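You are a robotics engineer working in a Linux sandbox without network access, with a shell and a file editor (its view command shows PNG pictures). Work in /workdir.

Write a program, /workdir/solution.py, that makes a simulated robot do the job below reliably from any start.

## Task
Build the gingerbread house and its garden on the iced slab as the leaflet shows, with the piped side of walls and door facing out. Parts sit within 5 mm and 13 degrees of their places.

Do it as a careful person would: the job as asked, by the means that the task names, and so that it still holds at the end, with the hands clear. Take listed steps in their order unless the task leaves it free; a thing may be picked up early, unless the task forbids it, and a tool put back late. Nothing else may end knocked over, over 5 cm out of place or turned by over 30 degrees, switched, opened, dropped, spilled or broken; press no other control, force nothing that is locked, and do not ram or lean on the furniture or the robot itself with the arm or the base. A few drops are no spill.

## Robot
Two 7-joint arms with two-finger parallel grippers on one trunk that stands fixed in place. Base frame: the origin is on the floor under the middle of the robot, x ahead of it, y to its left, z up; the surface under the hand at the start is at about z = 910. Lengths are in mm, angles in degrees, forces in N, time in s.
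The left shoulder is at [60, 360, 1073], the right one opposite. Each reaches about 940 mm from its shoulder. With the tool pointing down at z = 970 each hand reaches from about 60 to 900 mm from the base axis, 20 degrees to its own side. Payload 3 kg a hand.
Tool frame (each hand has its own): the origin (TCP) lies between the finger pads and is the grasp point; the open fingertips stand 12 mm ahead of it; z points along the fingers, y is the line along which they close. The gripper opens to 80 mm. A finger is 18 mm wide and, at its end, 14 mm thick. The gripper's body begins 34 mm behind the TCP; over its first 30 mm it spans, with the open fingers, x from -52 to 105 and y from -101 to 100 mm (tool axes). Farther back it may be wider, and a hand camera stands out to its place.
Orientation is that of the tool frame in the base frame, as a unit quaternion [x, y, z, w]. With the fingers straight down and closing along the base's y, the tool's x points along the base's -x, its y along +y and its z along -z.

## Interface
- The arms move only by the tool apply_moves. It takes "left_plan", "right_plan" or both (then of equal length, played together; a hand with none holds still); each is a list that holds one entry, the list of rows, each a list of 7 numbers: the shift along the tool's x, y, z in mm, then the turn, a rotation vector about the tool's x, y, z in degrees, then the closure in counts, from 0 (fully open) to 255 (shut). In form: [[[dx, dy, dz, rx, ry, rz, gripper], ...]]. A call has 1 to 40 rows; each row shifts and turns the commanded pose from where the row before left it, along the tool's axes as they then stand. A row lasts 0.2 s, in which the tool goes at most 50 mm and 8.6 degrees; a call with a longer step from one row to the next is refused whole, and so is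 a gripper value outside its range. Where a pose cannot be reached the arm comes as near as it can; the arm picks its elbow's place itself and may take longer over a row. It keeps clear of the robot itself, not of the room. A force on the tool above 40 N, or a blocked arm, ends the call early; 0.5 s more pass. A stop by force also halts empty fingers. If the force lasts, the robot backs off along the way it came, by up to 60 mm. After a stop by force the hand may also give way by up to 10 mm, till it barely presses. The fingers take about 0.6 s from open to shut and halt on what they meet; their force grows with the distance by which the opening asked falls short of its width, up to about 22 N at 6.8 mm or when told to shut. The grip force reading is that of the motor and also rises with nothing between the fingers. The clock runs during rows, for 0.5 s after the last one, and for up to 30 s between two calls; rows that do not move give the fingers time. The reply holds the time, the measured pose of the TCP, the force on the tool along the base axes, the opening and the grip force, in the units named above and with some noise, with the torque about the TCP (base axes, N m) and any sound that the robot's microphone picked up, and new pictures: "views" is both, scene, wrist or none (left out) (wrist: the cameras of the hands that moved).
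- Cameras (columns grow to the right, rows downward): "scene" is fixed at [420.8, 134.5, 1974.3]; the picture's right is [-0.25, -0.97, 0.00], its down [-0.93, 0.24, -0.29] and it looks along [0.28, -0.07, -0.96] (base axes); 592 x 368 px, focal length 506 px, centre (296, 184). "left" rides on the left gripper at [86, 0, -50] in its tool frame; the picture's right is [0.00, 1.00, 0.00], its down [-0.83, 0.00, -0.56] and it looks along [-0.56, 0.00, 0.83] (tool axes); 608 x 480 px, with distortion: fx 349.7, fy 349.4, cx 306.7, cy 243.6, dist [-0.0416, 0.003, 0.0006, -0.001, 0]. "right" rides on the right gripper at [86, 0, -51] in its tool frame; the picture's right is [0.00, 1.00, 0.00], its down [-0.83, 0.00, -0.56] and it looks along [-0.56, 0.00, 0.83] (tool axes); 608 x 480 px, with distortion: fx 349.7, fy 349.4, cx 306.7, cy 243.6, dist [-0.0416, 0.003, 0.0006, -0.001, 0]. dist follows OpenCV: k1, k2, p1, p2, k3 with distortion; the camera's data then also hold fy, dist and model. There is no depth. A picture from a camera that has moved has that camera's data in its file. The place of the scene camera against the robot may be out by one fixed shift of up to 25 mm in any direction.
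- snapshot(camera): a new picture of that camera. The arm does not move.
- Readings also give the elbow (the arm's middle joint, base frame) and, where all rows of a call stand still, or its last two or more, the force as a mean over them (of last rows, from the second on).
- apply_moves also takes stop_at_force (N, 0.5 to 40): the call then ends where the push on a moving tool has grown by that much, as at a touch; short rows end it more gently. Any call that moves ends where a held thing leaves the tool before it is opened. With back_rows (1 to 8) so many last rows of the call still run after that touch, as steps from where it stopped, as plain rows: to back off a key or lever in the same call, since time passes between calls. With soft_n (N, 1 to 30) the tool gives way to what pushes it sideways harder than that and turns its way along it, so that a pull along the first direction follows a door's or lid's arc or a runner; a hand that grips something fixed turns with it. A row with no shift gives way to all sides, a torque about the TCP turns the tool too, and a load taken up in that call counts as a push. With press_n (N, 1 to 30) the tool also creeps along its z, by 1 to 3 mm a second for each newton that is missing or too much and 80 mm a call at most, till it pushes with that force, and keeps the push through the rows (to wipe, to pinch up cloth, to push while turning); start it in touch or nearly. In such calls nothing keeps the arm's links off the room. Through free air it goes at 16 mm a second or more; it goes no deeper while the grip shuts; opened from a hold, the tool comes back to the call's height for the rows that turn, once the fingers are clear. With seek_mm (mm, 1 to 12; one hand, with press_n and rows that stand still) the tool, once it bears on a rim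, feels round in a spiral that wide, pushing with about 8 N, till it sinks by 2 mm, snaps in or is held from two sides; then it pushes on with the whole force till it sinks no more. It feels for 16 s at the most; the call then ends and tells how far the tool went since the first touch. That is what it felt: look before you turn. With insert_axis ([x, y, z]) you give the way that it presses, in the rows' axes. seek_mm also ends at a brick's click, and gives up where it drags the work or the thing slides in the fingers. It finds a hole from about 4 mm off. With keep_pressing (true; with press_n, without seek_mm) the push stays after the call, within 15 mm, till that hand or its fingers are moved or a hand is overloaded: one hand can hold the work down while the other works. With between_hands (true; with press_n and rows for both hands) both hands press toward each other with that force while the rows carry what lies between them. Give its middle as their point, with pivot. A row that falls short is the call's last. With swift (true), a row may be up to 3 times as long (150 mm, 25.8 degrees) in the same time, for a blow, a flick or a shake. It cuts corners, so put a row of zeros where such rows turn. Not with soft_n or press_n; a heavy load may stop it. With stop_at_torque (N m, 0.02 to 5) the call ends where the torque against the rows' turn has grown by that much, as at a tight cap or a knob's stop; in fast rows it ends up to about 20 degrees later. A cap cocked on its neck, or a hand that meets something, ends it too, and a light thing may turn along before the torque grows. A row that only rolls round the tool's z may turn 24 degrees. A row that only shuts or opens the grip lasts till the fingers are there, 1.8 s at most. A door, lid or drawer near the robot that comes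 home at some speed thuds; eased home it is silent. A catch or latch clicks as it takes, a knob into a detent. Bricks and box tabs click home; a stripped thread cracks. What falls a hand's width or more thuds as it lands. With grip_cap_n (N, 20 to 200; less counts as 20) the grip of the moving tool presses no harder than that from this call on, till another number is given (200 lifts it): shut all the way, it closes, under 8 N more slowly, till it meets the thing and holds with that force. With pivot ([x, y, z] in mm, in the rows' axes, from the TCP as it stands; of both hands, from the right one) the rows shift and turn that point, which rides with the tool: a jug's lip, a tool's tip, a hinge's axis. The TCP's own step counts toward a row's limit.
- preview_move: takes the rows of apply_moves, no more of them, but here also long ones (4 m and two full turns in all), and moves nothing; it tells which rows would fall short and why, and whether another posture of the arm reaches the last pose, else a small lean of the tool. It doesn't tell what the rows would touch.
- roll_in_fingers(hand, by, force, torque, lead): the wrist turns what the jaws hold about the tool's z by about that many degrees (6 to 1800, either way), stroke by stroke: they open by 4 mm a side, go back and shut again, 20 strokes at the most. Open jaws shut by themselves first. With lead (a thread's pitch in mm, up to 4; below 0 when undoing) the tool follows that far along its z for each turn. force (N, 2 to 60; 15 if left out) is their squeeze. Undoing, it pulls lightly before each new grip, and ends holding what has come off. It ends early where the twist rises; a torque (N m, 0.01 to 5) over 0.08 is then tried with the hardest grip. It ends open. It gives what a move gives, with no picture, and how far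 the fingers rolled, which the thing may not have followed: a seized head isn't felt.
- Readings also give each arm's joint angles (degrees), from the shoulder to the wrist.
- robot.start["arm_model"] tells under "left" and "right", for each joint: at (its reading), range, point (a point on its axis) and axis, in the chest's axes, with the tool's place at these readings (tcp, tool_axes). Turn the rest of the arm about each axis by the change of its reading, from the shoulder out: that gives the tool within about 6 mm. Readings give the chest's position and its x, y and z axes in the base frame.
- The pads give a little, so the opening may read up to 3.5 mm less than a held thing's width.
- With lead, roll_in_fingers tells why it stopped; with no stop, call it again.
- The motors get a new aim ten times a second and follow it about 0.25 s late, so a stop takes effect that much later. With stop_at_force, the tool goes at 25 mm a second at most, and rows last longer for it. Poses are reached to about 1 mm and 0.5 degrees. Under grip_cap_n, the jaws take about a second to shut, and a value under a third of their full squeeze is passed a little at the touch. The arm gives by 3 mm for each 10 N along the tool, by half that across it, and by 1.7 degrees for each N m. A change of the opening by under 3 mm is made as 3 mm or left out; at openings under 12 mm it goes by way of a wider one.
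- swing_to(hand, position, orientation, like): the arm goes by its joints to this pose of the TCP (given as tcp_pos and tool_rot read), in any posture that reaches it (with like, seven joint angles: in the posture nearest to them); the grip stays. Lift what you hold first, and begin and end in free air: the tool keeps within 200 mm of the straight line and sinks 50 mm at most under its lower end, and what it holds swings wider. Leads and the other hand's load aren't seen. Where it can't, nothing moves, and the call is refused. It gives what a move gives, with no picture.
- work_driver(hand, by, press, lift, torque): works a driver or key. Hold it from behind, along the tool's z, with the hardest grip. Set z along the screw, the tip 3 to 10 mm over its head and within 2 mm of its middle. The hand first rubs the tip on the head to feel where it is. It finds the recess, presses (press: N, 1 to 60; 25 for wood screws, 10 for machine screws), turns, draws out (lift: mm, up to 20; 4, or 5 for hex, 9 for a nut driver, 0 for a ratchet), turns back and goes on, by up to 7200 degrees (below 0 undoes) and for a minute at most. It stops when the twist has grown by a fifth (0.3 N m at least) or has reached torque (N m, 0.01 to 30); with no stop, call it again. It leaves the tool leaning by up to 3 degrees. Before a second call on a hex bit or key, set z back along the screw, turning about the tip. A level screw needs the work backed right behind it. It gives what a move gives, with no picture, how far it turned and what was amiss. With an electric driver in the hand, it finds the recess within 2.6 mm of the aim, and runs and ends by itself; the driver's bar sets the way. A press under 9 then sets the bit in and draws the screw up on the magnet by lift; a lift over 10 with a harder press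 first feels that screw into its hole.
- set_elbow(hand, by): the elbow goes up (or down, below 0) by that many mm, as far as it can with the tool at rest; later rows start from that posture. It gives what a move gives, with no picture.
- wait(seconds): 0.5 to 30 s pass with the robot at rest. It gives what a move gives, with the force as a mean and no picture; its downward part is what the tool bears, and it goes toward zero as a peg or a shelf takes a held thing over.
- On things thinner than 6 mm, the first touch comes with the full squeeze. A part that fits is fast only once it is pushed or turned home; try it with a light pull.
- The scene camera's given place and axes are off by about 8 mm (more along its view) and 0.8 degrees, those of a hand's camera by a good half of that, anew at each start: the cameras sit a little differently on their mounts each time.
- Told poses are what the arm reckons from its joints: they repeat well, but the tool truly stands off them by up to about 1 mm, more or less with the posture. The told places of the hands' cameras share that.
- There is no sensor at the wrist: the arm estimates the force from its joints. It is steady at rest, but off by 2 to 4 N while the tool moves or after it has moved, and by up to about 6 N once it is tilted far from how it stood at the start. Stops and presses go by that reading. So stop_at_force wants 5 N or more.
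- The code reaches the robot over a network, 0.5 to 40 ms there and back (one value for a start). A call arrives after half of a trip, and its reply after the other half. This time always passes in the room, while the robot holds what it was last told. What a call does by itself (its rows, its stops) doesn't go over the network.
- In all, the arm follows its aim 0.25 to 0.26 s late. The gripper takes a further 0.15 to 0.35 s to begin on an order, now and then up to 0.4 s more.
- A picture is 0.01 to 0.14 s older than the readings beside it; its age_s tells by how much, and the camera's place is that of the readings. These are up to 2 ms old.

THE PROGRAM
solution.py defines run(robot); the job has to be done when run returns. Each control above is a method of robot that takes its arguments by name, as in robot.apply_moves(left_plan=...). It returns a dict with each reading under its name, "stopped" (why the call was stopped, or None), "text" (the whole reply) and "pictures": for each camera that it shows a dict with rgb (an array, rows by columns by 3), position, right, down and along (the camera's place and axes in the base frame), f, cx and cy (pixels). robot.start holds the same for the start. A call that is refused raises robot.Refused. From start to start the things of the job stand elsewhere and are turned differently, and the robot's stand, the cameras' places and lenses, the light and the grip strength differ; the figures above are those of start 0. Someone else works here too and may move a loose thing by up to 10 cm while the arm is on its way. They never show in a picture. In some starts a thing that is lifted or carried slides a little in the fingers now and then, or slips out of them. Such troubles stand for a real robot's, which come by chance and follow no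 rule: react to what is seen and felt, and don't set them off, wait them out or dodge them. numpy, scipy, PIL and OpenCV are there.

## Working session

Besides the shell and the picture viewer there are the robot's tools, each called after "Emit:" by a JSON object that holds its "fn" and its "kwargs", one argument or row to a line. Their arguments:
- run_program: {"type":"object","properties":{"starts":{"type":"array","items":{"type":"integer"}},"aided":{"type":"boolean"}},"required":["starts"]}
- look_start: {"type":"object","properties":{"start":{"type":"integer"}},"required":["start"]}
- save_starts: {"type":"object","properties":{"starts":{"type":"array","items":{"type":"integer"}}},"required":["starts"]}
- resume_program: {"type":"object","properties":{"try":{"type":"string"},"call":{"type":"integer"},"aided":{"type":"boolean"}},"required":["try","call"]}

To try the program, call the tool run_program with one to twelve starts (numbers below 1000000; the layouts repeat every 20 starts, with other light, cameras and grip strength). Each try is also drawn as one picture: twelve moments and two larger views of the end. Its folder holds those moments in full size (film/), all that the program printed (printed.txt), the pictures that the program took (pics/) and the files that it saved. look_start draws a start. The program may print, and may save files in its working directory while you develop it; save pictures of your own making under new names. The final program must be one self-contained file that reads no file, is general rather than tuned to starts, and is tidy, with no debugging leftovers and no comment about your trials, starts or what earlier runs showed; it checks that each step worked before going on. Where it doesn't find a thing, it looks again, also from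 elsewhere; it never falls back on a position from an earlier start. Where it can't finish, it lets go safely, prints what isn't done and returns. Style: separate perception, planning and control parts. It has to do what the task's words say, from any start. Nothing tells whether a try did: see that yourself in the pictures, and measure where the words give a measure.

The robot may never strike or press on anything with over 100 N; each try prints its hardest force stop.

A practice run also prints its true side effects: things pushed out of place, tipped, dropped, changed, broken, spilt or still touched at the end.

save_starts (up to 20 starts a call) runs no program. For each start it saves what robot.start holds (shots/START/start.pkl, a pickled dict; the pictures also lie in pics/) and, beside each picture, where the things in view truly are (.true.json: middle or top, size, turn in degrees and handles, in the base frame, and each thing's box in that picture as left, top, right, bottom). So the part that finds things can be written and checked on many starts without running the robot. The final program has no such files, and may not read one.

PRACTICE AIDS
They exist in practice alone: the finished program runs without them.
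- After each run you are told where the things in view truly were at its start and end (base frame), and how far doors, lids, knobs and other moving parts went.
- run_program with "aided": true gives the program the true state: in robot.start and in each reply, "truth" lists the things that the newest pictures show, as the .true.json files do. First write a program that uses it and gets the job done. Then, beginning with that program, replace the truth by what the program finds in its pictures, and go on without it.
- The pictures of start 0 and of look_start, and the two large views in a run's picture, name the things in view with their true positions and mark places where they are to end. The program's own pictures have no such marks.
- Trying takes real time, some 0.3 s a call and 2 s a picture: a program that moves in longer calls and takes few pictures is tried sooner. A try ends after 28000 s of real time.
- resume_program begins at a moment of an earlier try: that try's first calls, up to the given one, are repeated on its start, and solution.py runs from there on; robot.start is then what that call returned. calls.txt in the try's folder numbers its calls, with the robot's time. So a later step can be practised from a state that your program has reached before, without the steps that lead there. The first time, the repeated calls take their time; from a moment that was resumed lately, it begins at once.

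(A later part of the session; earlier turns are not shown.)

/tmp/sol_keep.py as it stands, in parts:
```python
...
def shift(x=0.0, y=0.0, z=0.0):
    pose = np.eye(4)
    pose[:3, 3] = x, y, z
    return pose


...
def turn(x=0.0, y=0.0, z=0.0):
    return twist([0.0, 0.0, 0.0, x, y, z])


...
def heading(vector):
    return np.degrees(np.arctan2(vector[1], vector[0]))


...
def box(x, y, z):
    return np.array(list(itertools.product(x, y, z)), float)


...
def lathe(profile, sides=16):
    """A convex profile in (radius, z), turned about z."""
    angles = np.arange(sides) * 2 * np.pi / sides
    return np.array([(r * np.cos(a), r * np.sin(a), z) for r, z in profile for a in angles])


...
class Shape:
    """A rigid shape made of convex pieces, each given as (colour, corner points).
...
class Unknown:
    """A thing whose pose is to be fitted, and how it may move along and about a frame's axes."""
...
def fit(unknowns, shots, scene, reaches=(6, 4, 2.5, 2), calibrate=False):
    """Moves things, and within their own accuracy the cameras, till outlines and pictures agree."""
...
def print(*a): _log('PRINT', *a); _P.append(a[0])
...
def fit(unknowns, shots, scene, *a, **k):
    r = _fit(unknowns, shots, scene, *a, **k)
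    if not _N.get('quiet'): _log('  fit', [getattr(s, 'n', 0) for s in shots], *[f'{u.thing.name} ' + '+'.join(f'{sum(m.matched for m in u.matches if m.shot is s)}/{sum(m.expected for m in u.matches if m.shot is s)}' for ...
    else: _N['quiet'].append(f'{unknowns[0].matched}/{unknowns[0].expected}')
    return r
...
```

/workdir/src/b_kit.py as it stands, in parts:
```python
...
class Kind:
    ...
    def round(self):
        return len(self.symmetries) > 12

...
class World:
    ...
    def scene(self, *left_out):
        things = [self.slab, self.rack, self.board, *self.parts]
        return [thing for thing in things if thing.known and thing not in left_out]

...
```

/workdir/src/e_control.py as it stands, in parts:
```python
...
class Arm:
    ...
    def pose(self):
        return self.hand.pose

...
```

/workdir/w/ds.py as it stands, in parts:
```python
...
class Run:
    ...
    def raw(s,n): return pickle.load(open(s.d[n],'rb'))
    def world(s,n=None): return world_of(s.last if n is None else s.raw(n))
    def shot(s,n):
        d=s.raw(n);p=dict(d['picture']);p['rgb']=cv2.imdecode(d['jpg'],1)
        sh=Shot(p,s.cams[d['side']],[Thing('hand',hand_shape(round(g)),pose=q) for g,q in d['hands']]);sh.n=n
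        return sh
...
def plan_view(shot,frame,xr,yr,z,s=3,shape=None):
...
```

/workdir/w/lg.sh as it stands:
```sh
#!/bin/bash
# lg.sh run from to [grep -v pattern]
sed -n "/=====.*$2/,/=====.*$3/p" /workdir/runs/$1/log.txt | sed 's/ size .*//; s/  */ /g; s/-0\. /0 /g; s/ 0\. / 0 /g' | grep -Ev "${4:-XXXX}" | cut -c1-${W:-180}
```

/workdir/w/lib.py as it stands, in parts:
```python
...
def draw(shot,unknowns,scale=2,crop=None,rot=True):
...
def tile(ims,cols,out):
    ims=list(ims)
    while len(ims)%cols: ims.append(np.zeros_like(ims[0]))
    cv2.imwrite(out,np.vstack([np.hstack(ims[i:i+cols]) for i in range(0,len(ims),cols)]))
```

View /workdir/pics/v.png

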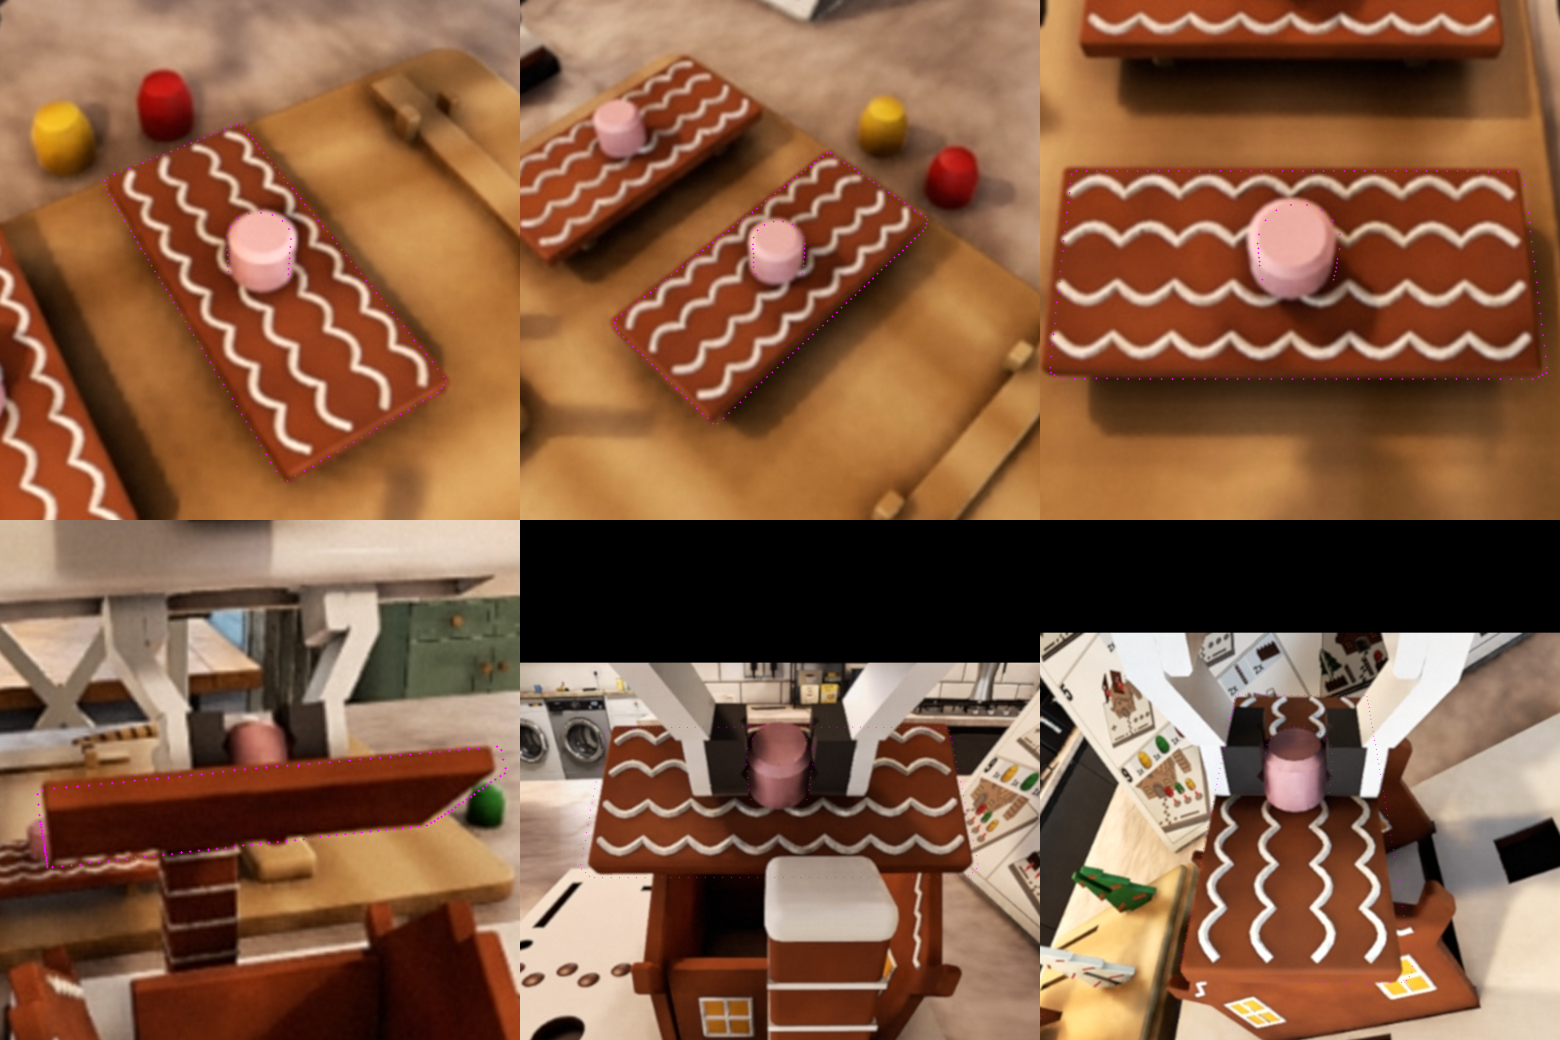

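```bash
cd /workdir/w; cat > t20.py <<'EOF'
from ds import *
r=Run('015_start87');d=r.raw(163)
T=d['truth'];T=T.get('things',[]) if isinstance(T,dict) else T
for t in r.raw(162)['truth']: 
    if 'roof' in t['name']: print(t)
w=r.world(162);p=w.parts[6]
t=min([t for t in r.raw(162)['truth'] if 'roof' in t['name']],key=lambda t:np.linalg.norm(np.array(t['centre'])-p.middle))
F=shift(*t['centre'])@turn(z=heading(p.pose[:3,0]))@shift(z=-12)
ims=[plan_view(r.shot(n),F,(-62,62),(-32,32),7,6,Shape([("brown", box((-55, 55), (-25, 25), (0, 7)))])) for n in (160,161,162)]
ims+=[plan_view(r.shot(162),F,(-62,62),(-32,32),24,6,Shape([("brown", lathe([(7,0),(7,1)]))]))]
tile(ims,4,'/workdir/pics/v.png')
EOF
python t20.py
```

```text
{'name': 'gingerbread roof panel', 'centre': [775.0, -180.0, 944.0], 'size': [50.0, 110.0, 24.0], 'yaw': -90.0, 'tilt': 0, 'foot_top_z': [932.0, 956.0]}
{'name': 'gingerbread roof panel', 'centre': [775.0, -265.0, 944.0], 'size': [50.0, 110.0, 24.0], 'yaw': -90.0, 'tilt': 0, 'foot_top_z': [932.0, 956.0]}
```

View /workdir/pics/v.png

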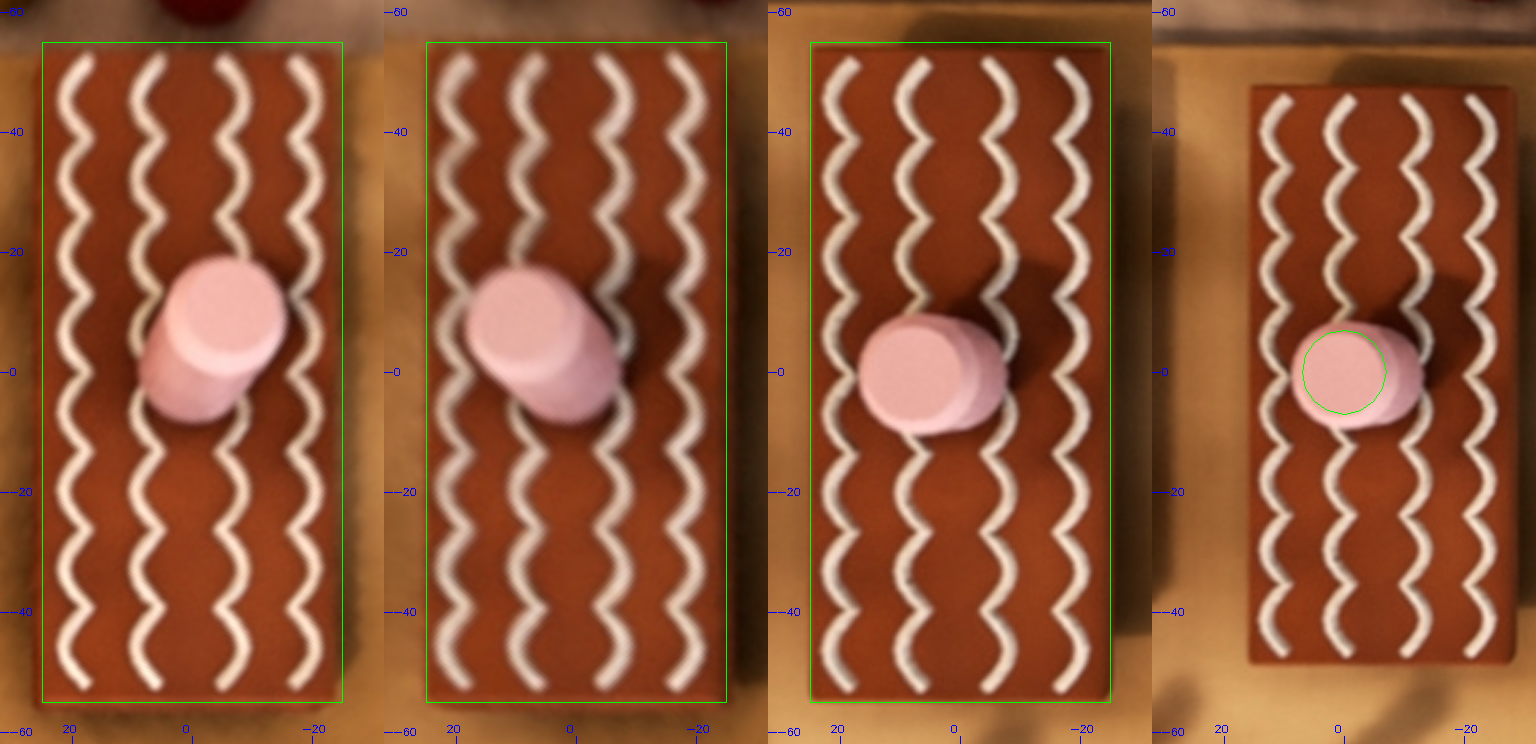

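```bash
cd /workdir; python - <<'EOF'
import re,numpy as np
for s in (60,85,87):
  for side in ('left','right'):
    last=None;out=[]
    for l in open(f'runs/015_start{s}/moves.txt'):
        if l.split()[1]!=side: continue
        g=re.findall(r'\[([^\]]*)\]',l)
        q=np.array(g[-1].split(),int);p=np.array(g[-3].split(),float).round().astype(int)
        if last is None or abs(q[0]-last[0])>35: out.append(f"{l.split()[0]}:{p.tolist()}{q.tolist()}".replace(' ',''))
        last=q
    print(s,side,len(out),*out[:9],sep='\n   ')
EOF
```

```text
60
   left
   60
   1:[709,79,1126][18,29,12,71,-15,81,-90]
   286:[723,-4,1055][28,43,2,57,-1,80,31]
   1181:[752,225,1138][39,35,-43,68,24,85,-60]
   1191:[520,379,1151][96,38,-118,118,36,92,12]
   1193:[731,489,1138][28,34,-56,75,28,84,-70]
   1207:[621,303,1116][88,30,-95,110,31,74,29]
   1209:[796,338,1063][31,45,-47,66,32,80,-57]
   1255:[519,379,1151][98,36,-119,118,34,91,14]
   1259:[580,129,1157][68,41,-69,69,25,119,-26]
60
   right
   65
   10:[654,95,1110][22,40,16,59,13,81,93]
   118:[524,-263,1041][1,-11,10,136,2,54,41]
   840:[715,87,1051][42,47,-1,56,-32,73,9]
   851:[552,-227,991][-6,9,14,119,21,71,-137]
   876:[716,86,1051][39,47,4,56,-36,74,10]
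   887:[553,-227,990][-12,9,20,119,20,71,-136]
   912:[716,86,1052][36,47,10,55,-40,76,12]
   923:[552,-225,991][-23,10,32,119,18,70,-134]
   1069:[580,-129,1157][-115,-36,118,70,21,118,-23]
85
   left
   4
   1:[704,91,1127][13,27,16,74,-16,80,-89]
   912:[664,268,1008][-50,23,64,115,-31,51,-151]
   1590:[819,14,1064][43,45,-24,66,-10,46,50]
   1922:[819,14,1064][34,43,-10,66,-23,48,56]
85
   right
   73
   10:[652,105,1111][26,41,11,56,16,82,92]
   75:[544,-224,999][85,-22,-81,146,-90,6,-208]
   77:[521,-128,946][126,-9,-96,144,-104,36,-52]
   87:[555,-112,1024][156,-41,-113,91,-30,102,19]
   89:[478,-121,966][113,-32,-76,151,-106,58,-59]
   115:[470,-361,1170][68,-49,-50,129,-35,88,32]
   136:[604,-264,1038][110,-18,-95,120,-22,59,56]
   140:[651,-266,1083][151,-45,-118,70,-32,114,14]
   147:[660,-172,1035][163,-53,-119,64,-34,112,21]
87
   left
   8
   1:[717,76,1127][14,32,18,67,-18,83,-89]
   269:[723,-4,1055][24,43,9,58,-6,80,30]
   446:[643,291,1006][-60,13,68,126,-26,36,-150]
   482:[643,291,1005][-72,43,88,123,-63,54,-128]
   495:[652,43,982][-30,48,73,104,-64,61,-116]
   506:[660,291,968][-66,45,80,120,-65,52,-128]
   526:[751,107,1116][-25,56,71,63,-22,81,-74]
   695:[640,31,1270][0,25,49,66,-33,93,72]
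87
   right
   1
   10:[656,95,1110][23,40,15,58,13,81,92]
```

```bash
cd /workdir; for s in 60 85 87; do ls runs/015_start$s/s*.pkl | wc -l; done; W=200 w/lg.sh 015_start85 "star gable" "left side" 'fit ' | head -14; awk '$1>=238 && $1<=249' runs/015_start85/moves.txt | sed 's/  */ /g' | cut -c1-220; grep -h "IN PLACE" runs/015*/log.txt | sed 's/size.*//; s/  */ /g' | cut -c1-150
```

```text
1039
887
213
[209 69s] ===== set in the star gable
[213 70s] recognise [57, 58] star gable True 280/301 218/234 [782.21 403.98 968.37] z [0 0 1.] belief-truth [ 0.21 -0.02 0.37]
[213 70s] plan star gable left [0. 0 0.] 25 25 [ 0 0. 72.] [ 0 0. -1.]
[217 70s] opening left 25 25.1 0.2
[219 70s] feel left short 0.5 [ 0.2 -1.6 0.1]
[221 70s] opening left 0 6.5 23.1
[229 71s] measured [ 0.03 1.98 30.61 -0.07 -0.6 0.13] in hand [ 0.94 0.03 -0.01 -0.52 0.01 -0.2 ] belief-truth [ 0.1 1. -0.19]
[234 72s] measured [-0.32 -0.1 10.97 -0.25 0.25 -0.02] in hand [ 0.73 0 0.33 -0.24 -0.09 -0.05] belief-truth [ 0.49 1.02 -0.83]
[240 72s] feel left short 0.5 [-0.1 1.5 -1.5]
[242 72s] measured [-0.32 -0.51 0.36 -0.24 0.29 0 ] in hand [ 0.26 0.12 0.34 -0.12 -0.15 -0.07] belief-truth [-0.31 0.66 -0.44]
[245 72s] opening left 25 25.7 0.0
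[249 72s] IN PLACE star gable False [4.05 4.58] [ 3.84 -1.29 0.21] belief-truth [-6.56 -0.31 0.71]
[249 72s] PRINT Setback (set in the star gable): it is not seen in its place after it was let go.
[254 73s] recognise [69, 70] star gable False 80/235 71/152 [687.44 48.69 966.71] z [-0.04 -0.05 1. ] belief-truth [-6.56 -0.31 0.71]
238 left 2 [-0.52 -0.65 -0. 0. 0. 0. ] [ 683.4 48. 1003.8] [ 0. 0. -1.] 6.5 23.5 [ 22 30 6 86 -3 65 -62] 
239 left 2 [0.02 0.41 0.3 0. 0. 0. ] [ 684.3 48.4 1003.5] [ 0.4 0.4 -0.5] 6.5 23.4 [ 22 30 6 86 -3 65 -62] 
240 left 5 [ 0.32 0.09 -0.37 0.16 -0.17 0.02] [684. 49.5 993.4] [-0.1 1.5 -1.5] 6.5 23.1 [ 24 30 4 87 -2 63 -63] 
243 left 1 [-0. 0. 0. 0. -0. 0.] [684. 49.5 993.4] [ 0. 1.3 -1.7] 6.5 23.3 [ 23 30 4 87 -2 63 -63] 
244 left 1 [-0. 0. 0. 0. -0. 0.] [684. 49.5 993.4] [ 0.3 1.1 -1.2] 25.7 0.0 [ 23 30 4 87 -2 63 -63] 
245 left 1 [-0. 0. 0. 0. -0. 0.] [684. 49.5 993.4] [ 0. 1.1 -1.3] 25.7 0.0 [ 23 30 4 87 -2 63 -63] 
246 left 8 [-0.08 -0.32 0.4 -0. -0.16 0. ] [ 684.1 49.5 1053. ] [ 0.2 0.6 -1.8] 25.7 0.1 [ 23 28 4 82 -2 70 -63] 
248 left 1 [-0. 0.1 -0.1 0. 0.16 -0. ] [ 684.2 49.5 1053.1] [ 0.2 0.6 -1.8] 80.0 0.0 [ 23 28 4 82 -2 70 -63] 
[218 85s] IN PLACE star gable True [0.99 0.2 ] [-0.66 -0.63 -0.39] belief-truth [-0.68 0.45 0.11] 
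[268 88s] IN PLACE left side wall True [0.61 1.27] [-0.39 0.01 0.47] belief-truth [-0.25 -0.03 0.47] 
[329 92s] IN PLACE right side wall True [0.72 0.2 ] [ 0.5 -0.44 -0.28] belief-truth [-0.24 0.18 -0.28] 
[369 96s] IN PLACE chimney True [1.06 0.26] [0.78 0.71 0.14] belief-truth [ 0.77 -0.08 0.64] 
[595 185s] IN PLACE right roof panel False [2.9 5.07] [ 0.21 0.74 -2.8 ] belief-truth [-18.18 17.73 24.31] 
[972 333s] IN PLACE wafer roll False [4.29 3.02] [ 4.22 0.72 -0.32] belief-truth [ 5.5 5.65 57.48] 
[1949 744s] IN PLACE red gumdrop True [1.13 1.67] [ 0.52 -0.97 0.26] 
[2475 871s] IN PLACE right fence True [0.41 0.52] [0.16 0.29 0.25] belief-truth [-0.51 -0.13 0.25] 
[2515 876s] IN PLACE left fence True [0.43 0.28] [-0.08 -0.33 0.26] belief-truth [ 0.4 -0.21 0.26] 
[2553 880s] IN PLACE left stick True [0.21 0.08] [-0.17 -0.06 -0.11] belief-truth [ 0.05 -0.64 -0.11] 
[2595 883s] IN PLACE right stick True [0.58 0.09] [ 0.52 0.23 -0.12] belief-truth [-0.32 -0.49 -0.12] 
[2609 886s] IN PLACE plain gable False [397.97 108.66] [ 83.62 387. -40.29] belief-truth [ 1.15 -0.41 -0.79] 
[2627 890s] IN PLACE plain gable False [398.34 108.62] [ 83.58 387.38 -40.33] belief-truth [ 1.17 -0.16 -0.83] 
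[2645 894s] IN PLACE plain gable False [399.16 109.45] [ 83.66 388.16 -40.78] belief-truth [ 1.19 0.73 -1.28] 
[2663 898s] IN PLACE plain gable False [398.21 108.5 ] [ 83.75 387.23 -40.12] belief-truth [ 1.37 -0.16 -0.62] 
[209 69s] IN PLACE plain gable True [0.45 0.11] [ 0.38 0.02 -0.23] belief-truth [ 0.71 -0.36 0.27] 
[249 72s] IN PLACE star gable False [4.05 4.58] [ 3.84 -1.29 0.21] belief-truth [-6.56 -0.31 0.71] 
[1014 270s] IN PLACE right roof panel True [0.62 1.09] [ 0.13 -0.32 -0.52] belief-truth [ 0.12 -0.07 -0.42] 
[2131 704s] IN PLACE green gumdrop True [0.82 3.73] [-0.4 -0.7 0.18] 
[2464 775s] IN PLACE right fence True [0.63 0.89] [-0.08 -0.6 0.2 ] belief-truth [0.74 0.39 0.2 ] 
[2500 779s] IN PLACE left fence True [0.72 0.56] [-0.66 -0.22 0.19] belief-truth [ 0.83 -0.24 0.19] 
[2542 783s] IN PLACE left stick True [0.88 0.35] [-0.6 0.59 -0.27] belief-truth [ 0.34 0.26 -0.27] 
[2580 786s] IN PLACE right stick True [0.63 0.11] [-0.39 -0.4 -0.29] belief-truth [ 0.4 0.34 -0.29] 
[2594 789s] IN PLACE plain gable True [0.61 0.13] [ 0.42 0.38 -0.22] belief-truth [0.98 0.25 0.28] 
[2594 790s] IN PLACE star gable False [10.05 14.09] [ 9.98 -0.67 -0.99] belief-truth [-0.06 0.2 0.51] 
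[2612 795s] IN PLACE plain gable True [0.63 0.13] [ 0.43 0.42 -0.2 ] belief-truth [0.9 0.26 0.3 ] 
[2612 796s] IN PLACE star gable False [10.1 14.22] [10.03 -0.65 -1.04] belief-truth [-0.11 0.2 0.46] 
[2630 800s] IN PLACE plain gable True [0.6 0.16] [ 0.42 0.4 -0.14] belief-truth [0.9 0.18 0.36] 
[2630 801s] IN PLACE star gable False [10.1 14.03] [10.02 -0.66 -0.99] belief-truth [-0.1 0.12 0.51] 
[2648 806s] IN PLACE plain gable True [0.62 0.15] [ 0.42 0.42 -0.18] belief-truth [0.98 0.21 0.32] 
[2648 807s] IN PLACE star gable False [10.07 14.06] [10. -0.67 -0.99] belief-truth [-0.04 0.13 0.51] 
[137 61s] IN PLACE plain gable True [0.44 0.39] [ 0.03 0.38 -0.23] belief-truth [0.51 0.67 0.27] 
[179 65s] IN PLACE star gable True [0.68 0.3 ] [ 0.4 0.51 -0.21] belief-truth [-0.91 0.57 0.29] 
[251 69s] IN PLACE left side wall True [0.41 0.16] [ 0.11 0.19 -0.35] belief-truth [ 0.35 0.71 -0.35] 
[306 72s] IN PLACE right side wall True [0.87 0.37] [-0.45 -0.56 -0.49] belief-truth [ 0.75 0.44 -0.49] 
[345 75s] IN PLACE chimney True [1.07 0.29] [-0.64 0.73 0.46] belief-truth [-0.47 0.51 0.96] 
```

```bash
cd /workdir; for s in 60 85; do echo "## $s"; grep -E "PRINT Setback" runs/015_start$s/log.txt | cut -d' ' -f5- | cut -c1-130 | grep -E "wafer|tree|gumdrop|fence|stick|slab|check" | sed 's/[0-9]\+/N/g' | awk '{c[$0]++; if(c[$0]==1) o[n++]=$0} END{for(i=0;i<n;i++) print c[o[i]], o[i]}'; done
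```

```text
## 60
1 (set in the wafer roll): it is not seen in its place after it was let go.
3 (set in the wafer roll): it is nowhere to be seen.
4 (set in the green tree): it is nowhere to be seen.
2 (lowering the white tree): it is not seen in the fingers.
1 (set in the white tree): it does not go in as it is held.
2 (set in the white tree): the right arm did not arrive (out of reach).
1 (set in the white tree): it is nowhere to be seen.
4 (set in the green gumdrop): it is nowhere to be seen.
6 (lowering the yellow gumdrop): it is not seen in the fingers.
4 (set in the yellow gumdrop): it does not go in as it is held.
2 (lowering the yellow gumdrop): it has slid so far in the fingers that the hand has no room.
1 (lowering the right fence): it does not hold still in the fingers.
1 (set in the left fence): the right arm did not arrive (out of reach).
4 (check all parts): no hand can take it as it lies.
## 85
2 (ready the red gumdrop): the left arm did not arrive (out of reach).
2 (ready the red gumdrop): the right arm did not arrive (out of reach).
3 (set in the wafer roll): it slipped out of the fingers.
1 (lowering the wafer roll): the right arm did not arrive (out of reach).
1 (set in the wafer roll): the right arm did not arrive (out of reach).
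4 (lowering the green tree): it is not seen in the fingers.
2 (set in the green tree): it does not go in as it is held.
2 (set in the green tree): it is nowhere to be seen.
2 (lowering the white tree): it is not seen in the fingers.
1 (set in the white tree): it does not go in as it is held.
3 (set in the white tree): it is nowhere to be seen.
3 (set in the red gumdrop): the left arm did not arrive (out of reach).
1 (set in the red gumdrop): the right arm did not arrive (out of reach).
2 (lowering the yellow gumdrop): it is not seen in the fingers.
1 (lowering the yellow gumdrop): it has slid so far in the fingers that the hand has no room.
4 (set in the yellow gumdrop): it does not go in as it is held.
4 (lowering the yellow gumdrop): it stopped N mm and N degrees from its place.
1 (lowering the yellow gumdrop): it does not hold still in the fingers.
4 (check all parts): no hand can take it as it lies.
```

```bash
cd /workdir
W=190 w/lg.sh 015_start85 "green tree" "white tree" | head -14; W=190 w/lg.sh 015_start85 "the wafer roll" "green tree" 'XXX' | sed -n '/set in the wafer/,$p' | head -14
```

```text
[1201 303s] ===== set in the green tree
[1205 303s] recognise [327, 328] green tree False 144/245 [825.48 267.55 956.5 ] z [0 0 1.] belief-truth [-0.52 -0.45 0.5 ]
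[1208 306s] recognise [327, 328, 329] green tree True 218/343 219/343 218/343 219/343 31/514 39/446 24/403 [826.25 268.8 956.3 ] z [0 0 1.] belief-truth [0.25 0.8 0.3 ]
[1208 306s] plan green tree left [0. 2.68 0 ] 25 25 [ 0 0. 54.] [ 0 0. -1.]
[1210 307s] fit [327, 328, 329, 330] green tree 68/116+74/129+74/96+61/76 d[-0.02 0.04 0.08 0.04 -0.02 -0.04]
[1212 307s] opening left 25 25.1 0.1
[1214 307s] feel left short 0.6 [-0.4 1.7 -3. ]
[1216 307s] opening left 0 5.9 17.3
[1222 307s] fit [331] slab 374/388 d[ 0.18 0.88 0 0. 0 -0.02]
[1225 308s] fit [332, 333] green tree 56/97+34/70 d[ 0.4 0.01 -0.8 0.12 0.72 0.31] slab 375/388+249/271 d[-0.02 -0.23 0 0. 0 0.01]
[1225 308s] fit [332] green tree 56/96 d[ 0.45 0 -1.07 0 1.19 0 ]
[1225 308s] fit [332, 333] green tree 56/97+33/70 d[-0.05 0.01 0.27 0.13 -0.46 0.31] slab 375/388+249/271 d[-0.01 -0.23 0 0. 0 0.01]
[1225 309s] fit [332] green tree 56/97 d[ 0.6 0 -1.06 0 15.91 0 ]
[1225 309s] fit [332, 333] green tree 57/97+33/70 d[-0.19 0.01 0.25 0.12 -0.22 0.33] slab 375/388+249/271 d[-0.01 -0.23 0 0. 0 0.01]
[1134 285s] ===== set in the wafer roll
[1141 288s] recognise [314, 315, 316] wafer roll True 307/375 260/385 251/373 308/376 258/385 247/372 309/378 258/385 248/372 256/385 236/412 311/378 [ 771.86 -396.15 928.56] z [ 0.98 0.18 0
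[1141 290s] plan wafer roll right [2.23 0.54 1.18] 31 31 [-6.5 0 59.75] [ 0.5 -0.61 -0.61]
[1143 291s] fit [314, 315, 316, 317] wafer roll 104/145+90/99+115/133+51/67 d[-0.02 -0.06 0.15 -0.35 -0.06 0.01]
[1145 291s] opening right 31 31.3 0.1
[1147 291s] feel right short 0.7 [ 0.1 -0.5 -1.2]
[1150 291s] opening right 12.3 12.4 0.4
[1155 291s] PRINT Setback (set in the wafer roll): it slipped out of the fingers.
[1162 294s] recognise [318, 319, 320] wafer roll True 294/369 254/393 250/377 287/367 237/373 240/364 303/372 239/373 227/366 219/402 194/428 239/374 [ 772.16 -393.81 927.81] z [0.98 0.18 0.
[1162 296s] plan wafer roll right [2.53 0.54 1.13] 31 31 [-7.79 0 60.5 ] [ 0.5 -0.61 -0.61]
[1164 296s] fit [318, 319, 320, 321] wafer roll 94/141+82/102+112/127+41/63 d[-0.31 0.11 0.7 1.25 0.86 -0.27]
[1166 296s] opening right 31 31.0 0.0
[1168 296s] feel right short 0.5 [-0.9 -0.8 -1.2]
[1170 296s] opening right 12.3 12.7 0.4
```

```bash
cd /workdir; awk '$1>=1147 && $1<=1156' runs/015_start85/moves.txt | sed 's/  */ /g' | cut -c1-150; cd w; cat > t21.py <<'EOF'
from ds import *
r=Run('015_start85');ims=[]
for name,ns,wn in (('green tree',(327,329,330),330),('green tree',(332,333),332)):
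    w=r.world(wn);p=[t for t in w.parts if t.name==name][0];shots=[r.shot(n) for n in ns]
    u=Unknown(p,[1,1,1,1,1,1]);fit([u],shots,w.scene(),(4,2))
    print([(m.colour,m.shot.n,m.matched,m.expected) for m in u.matches])
    for s in shots: ims.append(cv2.resize(draw(s,[u],4,(p.middle,int(4*350*52/np.linalg.norm(s.pose[:3,3]-p.middle)))),(500,500),interpolation=cv2.INTER_AREA))
tile(ims,3,'/workdir/pics/v.png')
EOF
python t21.py
```

```text
1147 right 9 [ 0.13 -0.73 0.05 -0.01 0.12 -0.07] [ 768.5 -399.2 934.7] [ 0.1 -0.5 -1.2] 31.3 0.1 [110 -83 -96 103 -82 49 24] 
1148 right 1 [-0.43 -0.84 -0.72 0.03 -0.02 0.11] [ 768.7 -400.2 935.3] [ 0.4 -2.3 0. ] 9.0 16.3 [110 -83 -96 103 -82 49 24] 
1149 right 1 [ 0.26 1.67 0.71 0. -0. -0. ] [ 768.5 -398.4 935. ] [ 0.1 -0.6 0.5] 12.4 0.3 [110 -83 -96 103 -82 49 24] 
1150 right 1 [-0. 0. 0. 0. -0. -0.] [ 768.5 -398.4 935. ] [ 0.1 -0.5 0.5] 12.4 0.4 [110 -83 -96 103 -82 49 24] 
1151 right 1 [-0. 0. 0. 0. -0. -0.] [ 768.5 -398.4 935. ] [ 0.1 -0.4 0.5] 12.4 0.9 [110 -83 -96 103 -82 49 24] 
1152 right 5 [ 0.07 -0.23 0.12 0.02 0.1 0.04] [ 768.5 -398.7 954.8] [ 0.1 0.1 -1.3] 12.4 0.1 [110 -81 -95 103 -80 51 24] 
1153 right 1 [ 0. -0.1 -0.03 0. -0. -0. ] [ 768.5 -398.8 954.8] [ 0.2 0. -1.5] 12.4 0.1 [110 -81 -95 103 -80 51 24] 
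1154 right 1 [-0. 0.1 0.03 0. -0. -0. ] [ 768.5 -398.7 954.8] [ 0.2 0. -1.4] 12.4 0.1 [110 -81 -95 103 -80 51 24] 
1155 right 1 [ 0. 0. 0. 0. -0. -0.] [ 768.5 -398.7 954.8] [ 0.2 0.1 -1.4] 12.4 0.0 [110 -81 -95 103 -80 51 24] 
1156 right 15 [ 0.04 -0.54 0.06 0.09 -0.28 0.03] [ 736.6 -361.9 1075. ] [ 0.3 0.8 -0.2] 12.4 0.0 [127 -57 -94 84 -58 90 74] 
[('green', 327, 62, 80), ('green', 329, 58, 68), ('green', 330, 59, 64), ('red', 327, 7, 37), ('red', 329, 17, 26), ('red', 330, 1, 13)]
[('green', 332, 57, 76), ('green', 333, 19, 53), ('red', 332, 0, 22), ('red', 333, 10, 18)]
```

View /workdir/pics/v.png

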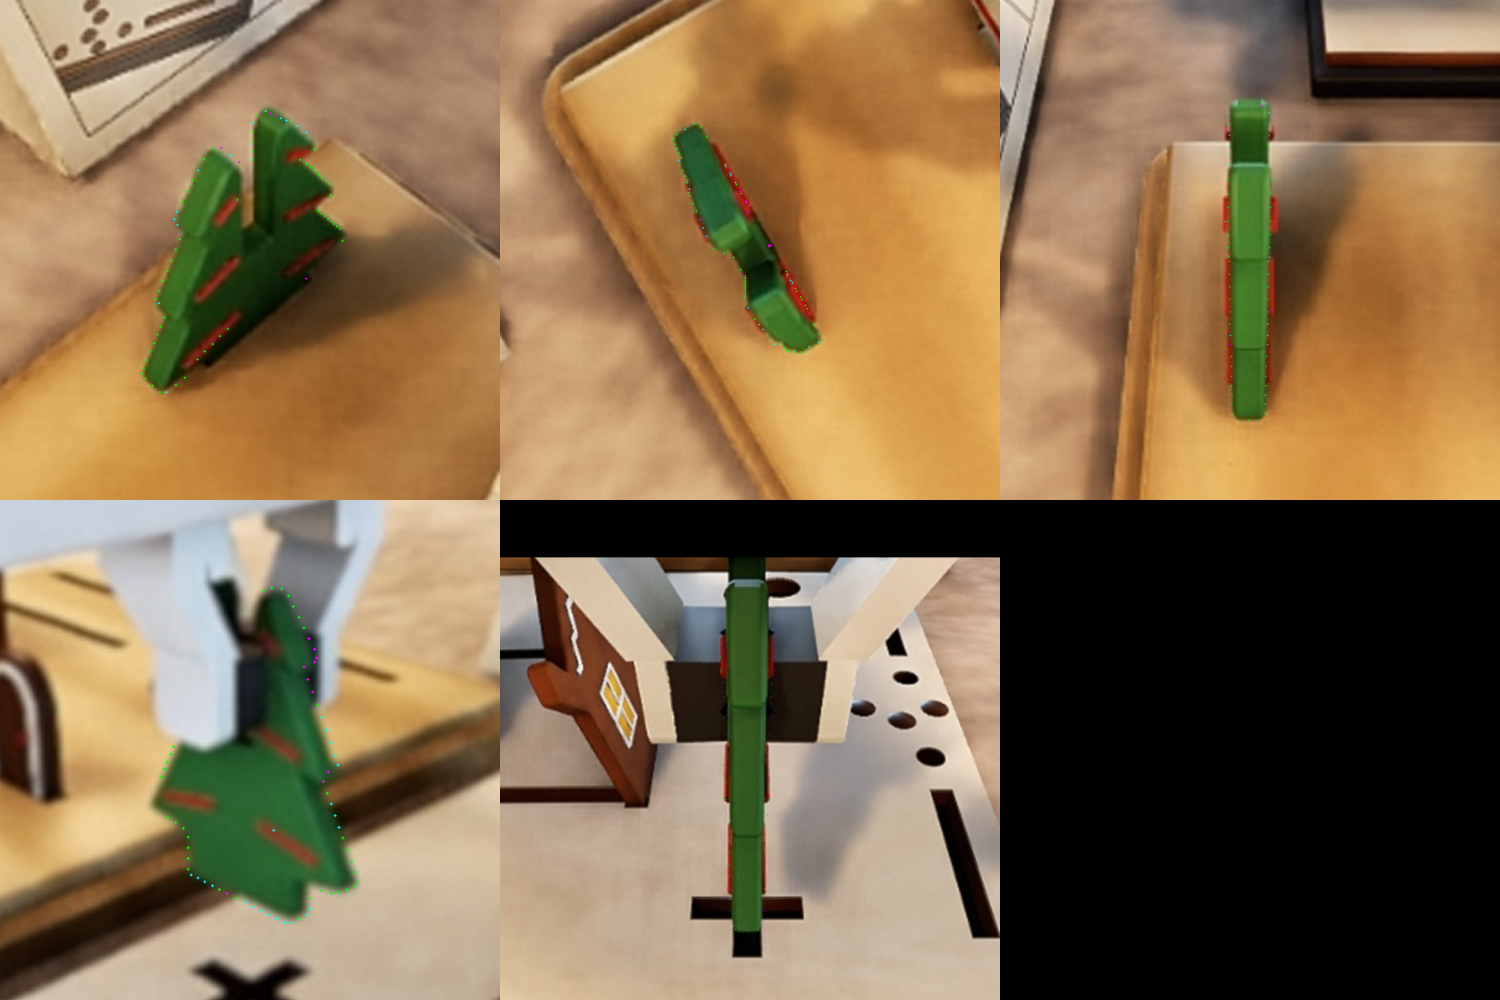

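```bash
cd /workdir; for s in 60 61 66; do sed -n '/===== wafer/,/===== stick/p' runs/014_start$s/log.txt | grep CLOSE | awk '{k=$4" "$5" "$6; v[k]=v[k]" "$7">"$9} END{for(k in v) print k":"v[k]}' | sort | grep " 20:"; done | cut -c1-150; W=170 w/lg.sh 015_start85 "white tree" "red gumdrop" | grep -v "fit \[[0-9]*\] white" | head -11 | cut -c1-170;  W=170 w/lg.sh 015_start85 "set in the yellow gumdrop" "right fence" | grep -v "fit \[[0-9]*\] yell" | head -16
```

```text
17 11.7 20: 13.0/0.0>13.0/0.1 13.0/0.1>13.0/0.1 13.0/0.0>13.0/0.0 12.0/1.2>12.0/1.2 10.2/6.0>10.2/5.8 11.0/2.9>11.0/2.9
17 12.3 20: 12.5/1.7>12.5/1.0 12.5/0.9>12.5/1.2 12.5/0.7>12.5/1.1 12.5/0.7>12.5/1.3 12.0/1.3>12.0/0.5 12.2/1.3>12.2/0.8
31 11.7 20: 12.0/1.1>12.0/1.5 12.0/1.6>12.0/1.5 12.0/1.3>12.0/1.2 12.0/1.1>12.0/1.3 10.8/7.1>10.5/5.9 11.5/1.8!>11.5/2.2
31 12.3 20: 12.5/0.6>12.5/0.7 12.8/0.7>12.8/1.2 12.5/1.3>12.5/1.4 12.5/1.3>12.5/1.1 12.5/1.3>12.5/1.5 12.0/1.3>12.0/1.4
17 11.7 20: 11.7/2.5!>11.7/2.1 12.2/0.0>12.2/0.1 12.3/0.0>12.3/0.1 11.7/0.1>11.7/0.0 11.2/0.0>11.2/0.1 11.2/0.0>11.2/0.2
17 12.3 20: 10.9/5.9>10.8/5.4 12.2/0.0>12.2/0.0 12.3/0.0>12.3/0.1 12.8/0.0>12.8/0.1 12.2/0.1>12.2/0.0 12.2/0.0>12.2/0.1
31 11.7 20: 11.8/1.3>11.8/1.5 12.2/0.0>12.2/0.1 11.2/0.1>11.2/0.0 11.7/0.1>11.7/0.0 11.2/0.1>11.2/0.2 11.2/0.2>11.2/0.0
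31 12.3 20: 12.3/1.2>12.3/1.0 12.6/0.0>12.6/0.1 12.2/0.2>12.2/0.0 12.4/0.0>12.4/0.0 12.2/0.1>12.2/0.0 12.2/0.0>12.2/0.0
17 11.7 20: 11.2/2.9>11.2/3.1 13.2/0.0>13.2/0.1 11.2/3.2>11.2/3.5 11.9/1.7>11.9/1.6 12.9/0.0>12.9/0.2 12.9/0.0>12.9/0.1
17 12.3 20: 12.2/1.2>12.2/0.8 12.2/1.1>12.2/1.0 12.2/1.0>12.2/1.3 12.5/0.8>12.5/1.1 12.5/0.6>12.5/0.8 11.9/0.0>11.9/0.0
31 11.7 20: 11.6/2.0!>11.6/2.3 10.6/6.8>10.6/5.6 11.6/2.1!>11.6/1.9 11.6/2.1>11.6/1.9 11.9/1.3>11.9/1.4 11.9/0.0>11.9/0.1
31 12.3 20: 11.9/1.3>11.9/1.6 14.9/0.0>11.9/1.8 12.2/2.2>11.9/1.4 11.9/1.5>11.9/1.1 12.5/0.9>12.5/0.8 11.9/0.1>11.9/0.1
[1450 433s] ===== set in the white tree
[1454 434s] recognise [434, 435] white tree True 193/262 [751.56 268.81 959.86] z [-0.01 0 1. ] belief-truth [ 0.56 -0.19 -1.14]
[1454 434s] plan white tree left [0. 0 0.] 25 25 [ 0 16. 54.] [ 0 0. -1.]
[1456 434s] fit [434, 435, 436] white tree 105/130+87/132+56/68 d[ 0.06 -0.26 -0.13 0.09 0.33 0.24]
[1458 434s] opening left 25 25.1 0.0
[1460 434s] feel left short 0.3 [-0.2 1.8 -0.7]
[1462 434s] opening left 0 5.9 24.0
[1467 435s] fit [437] slab 410/432 d[-0.33 -0.06 0 0 0 0.03]
[1470 435s] fit [438, 439] white tree 47/99+1/7 d[-0.48 -0.08 -2.86 -0.19 0.32 -0.21] slab 406/432+393/394 d[ 0.17 -0.2 0 0 0 0 ]
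[1470 436s] fit [438, 439] white tree 47/99+1/8 d[-0.02 -0.07 0.2 -0.18 -0.62 -0.23] slab 406/432+393/394 d[ 0.17 -0.2 0 0 0 0 ]
[1470 436s] fit [438, 439] white tree 39/97+1/6 d[-6.88 -0.04 -2.43 -0.07 16.13 -0.07] slab 406/432+393/394 d[ 0.13 -0.21 0 0 0 0 ]
[2131 704s] ===== set in the yellow gumdrop
[2138 705s] recognise [720, 721, 722] yellow gumdrop True 142/156 130/141 143/153 142/153 115/139 112/138 56/131 66/149 67/141 53/126 50/130 55/139 [ 625.03 -179.3 933.97
[2138 707s] plan yellow gumdrop right [1.8 0 3.99] 39 39 [ 0 0. 18.] [ 0 0. -1.]
[2140 707s] fit [720, 721, 722, 723] yellow gumdrop 46/54+45/49+46/47+39/47 d[ 0.03 -0.03 -0.21 -0.04 0.33 -0.44]
[2142 707s] opening right 39 39.4 0.1
[2144 707s] feel right short 0.6 [0.8 0.7 0 ]
[2146 707s] opening right 18.5 19.8 4.0
[2151 708s] fit [724] slab 350/350 d[ 0.24 -0.2 0 0. 0 -0.01]
[2154 708s] fit [725, 726] yellow gumdrop 20/29+13/27 d[ 0.64 -0.1 -0.51 0.14 -3.54 0 ] slab 350/352+188/206 d[-0.23 0.35 0 0. 0 0 ]
[2154 709s] fit [725, 726] yellow gumdrop 18/30+7/30 d[-0.77 0.14 -0.24 -0.14 0.61 -0.04] slab 350/352+186/222 d[-0.18 0.35 0 0. 0 -0.01]
[2154 709s] fit [725, 726] yellow gumdrop 18/30+7/30 d[-1.07 0.12 -0.4 -0.09 0.42 -0.03] slab 350/352+185/221 d[-0.18 0.35 0 0. 0 -0.01]
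[2154 709s] fit [725, 726] yellow gumdrop 18/27+4/30 d[ 1.55 -0.24 0.85 0.22 -3.29 -0.05] slab 351/353+188/206 d[-0.27 0.35 0 0. 0 0 ]
[2154 710s] fit [725, 726] yellow gumdrop 18/30+6/30 d[-1.58 0.1 -0.73 -0.09 1.15 -0.02] slab 350/352+185/221 d[-0.19 0.34 0 0. 0 -0.01]
[2154 710s] fit [725, 726] yellow gumdrop 21/31+7/28 d[-0.57 0.1 0.02 0.03 1.66 0.01] slab 350/352+187/221 d[-0.18 0.34 0 0. 0 -0.01]
[2154 711s] fit [725, 726] yellow gumdrop 17/25+5/30 d[ 1.73 -0.32 1.12 0.24 -2.95 -0.07] slab 351/353+188/206 d[-0.29 0.35 0 0. 0 -0.01]
[2154 711s] fit [725, 726] yellow gumdrop 17/26+4/30 d[ 1.13 -0.25 0.6 0.27 -2.52 -0.08] slab 351/353+189/206 d[-0.27 0.35 0 0. 0 -0.01]
```

```bash
cd /workdir/w; cat > ov.py <<'EOF'
"ov.py RUN 'part|shots|world' ... : refit and draw the matches"
from ds import *
r=Run(sys.argv[1]);ims=[]
for a in sys.argv[2:]:
    name,ns,wn=a.split('|');ns=map(int,ns.split(','))
    w=r.world(int(wn));p=[t for t in w.parts if t.name==name][0];shots=[r.shot(n) for n in ns]
    u=Unknown(p,[2,2,2,2,2,2]);fit([u],shots,w.scene(),(8,4,2))
    print(name,u.offset.value,[(m.colour,m.shot.n,m.matched,m.expected) for m in u.matches])
    for s in shots: ims.append(cv2.resize(draw(s,[u],4,(p.middle,int(4*350*(p.shape.radius+6)/np.linalg.norm(s.pose[:3,3]-p.middle)))),(400,400),interpolation=cv2.INTER_AREA))
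tile(ims,4,'/workdir/pics/v.png')
EOF
python ov.py 015_start85 'white tree|434,436|436' 'white tree|438,439|438' 'yellow gumdrop|720,723|723' 'yellow gumdrop|725,726|725'
```

```text
white tree [ 0.16 -0.89 -0.73  0.05  0.4   0.24] [('white', 434, 77, 83), ('white', 436, 56, 59), ('red', 434, 19, 35), ('red', 436, 0, 7)]
white tree [ 0.28 -0.11  2.27  2.02  0.88  2.16] [('white', 438, 49, 73), ('white', 439, 0, 0), ('red', 438, 0, 28), ('red', 439, 2, 16)]
yellow gumdrop [-0.   -0.19 -0.39 -0.31 -0.27 -0.37] [('yellow', 720, 44, 51), ('yellow', 723, 39, 48)]
yellow gumdrop [ 0.06  0.22  0.85  1.53  0.05 -0.03] [('yellow', 725, 16, 26), ('yellow', 726, 14, 27)]
```

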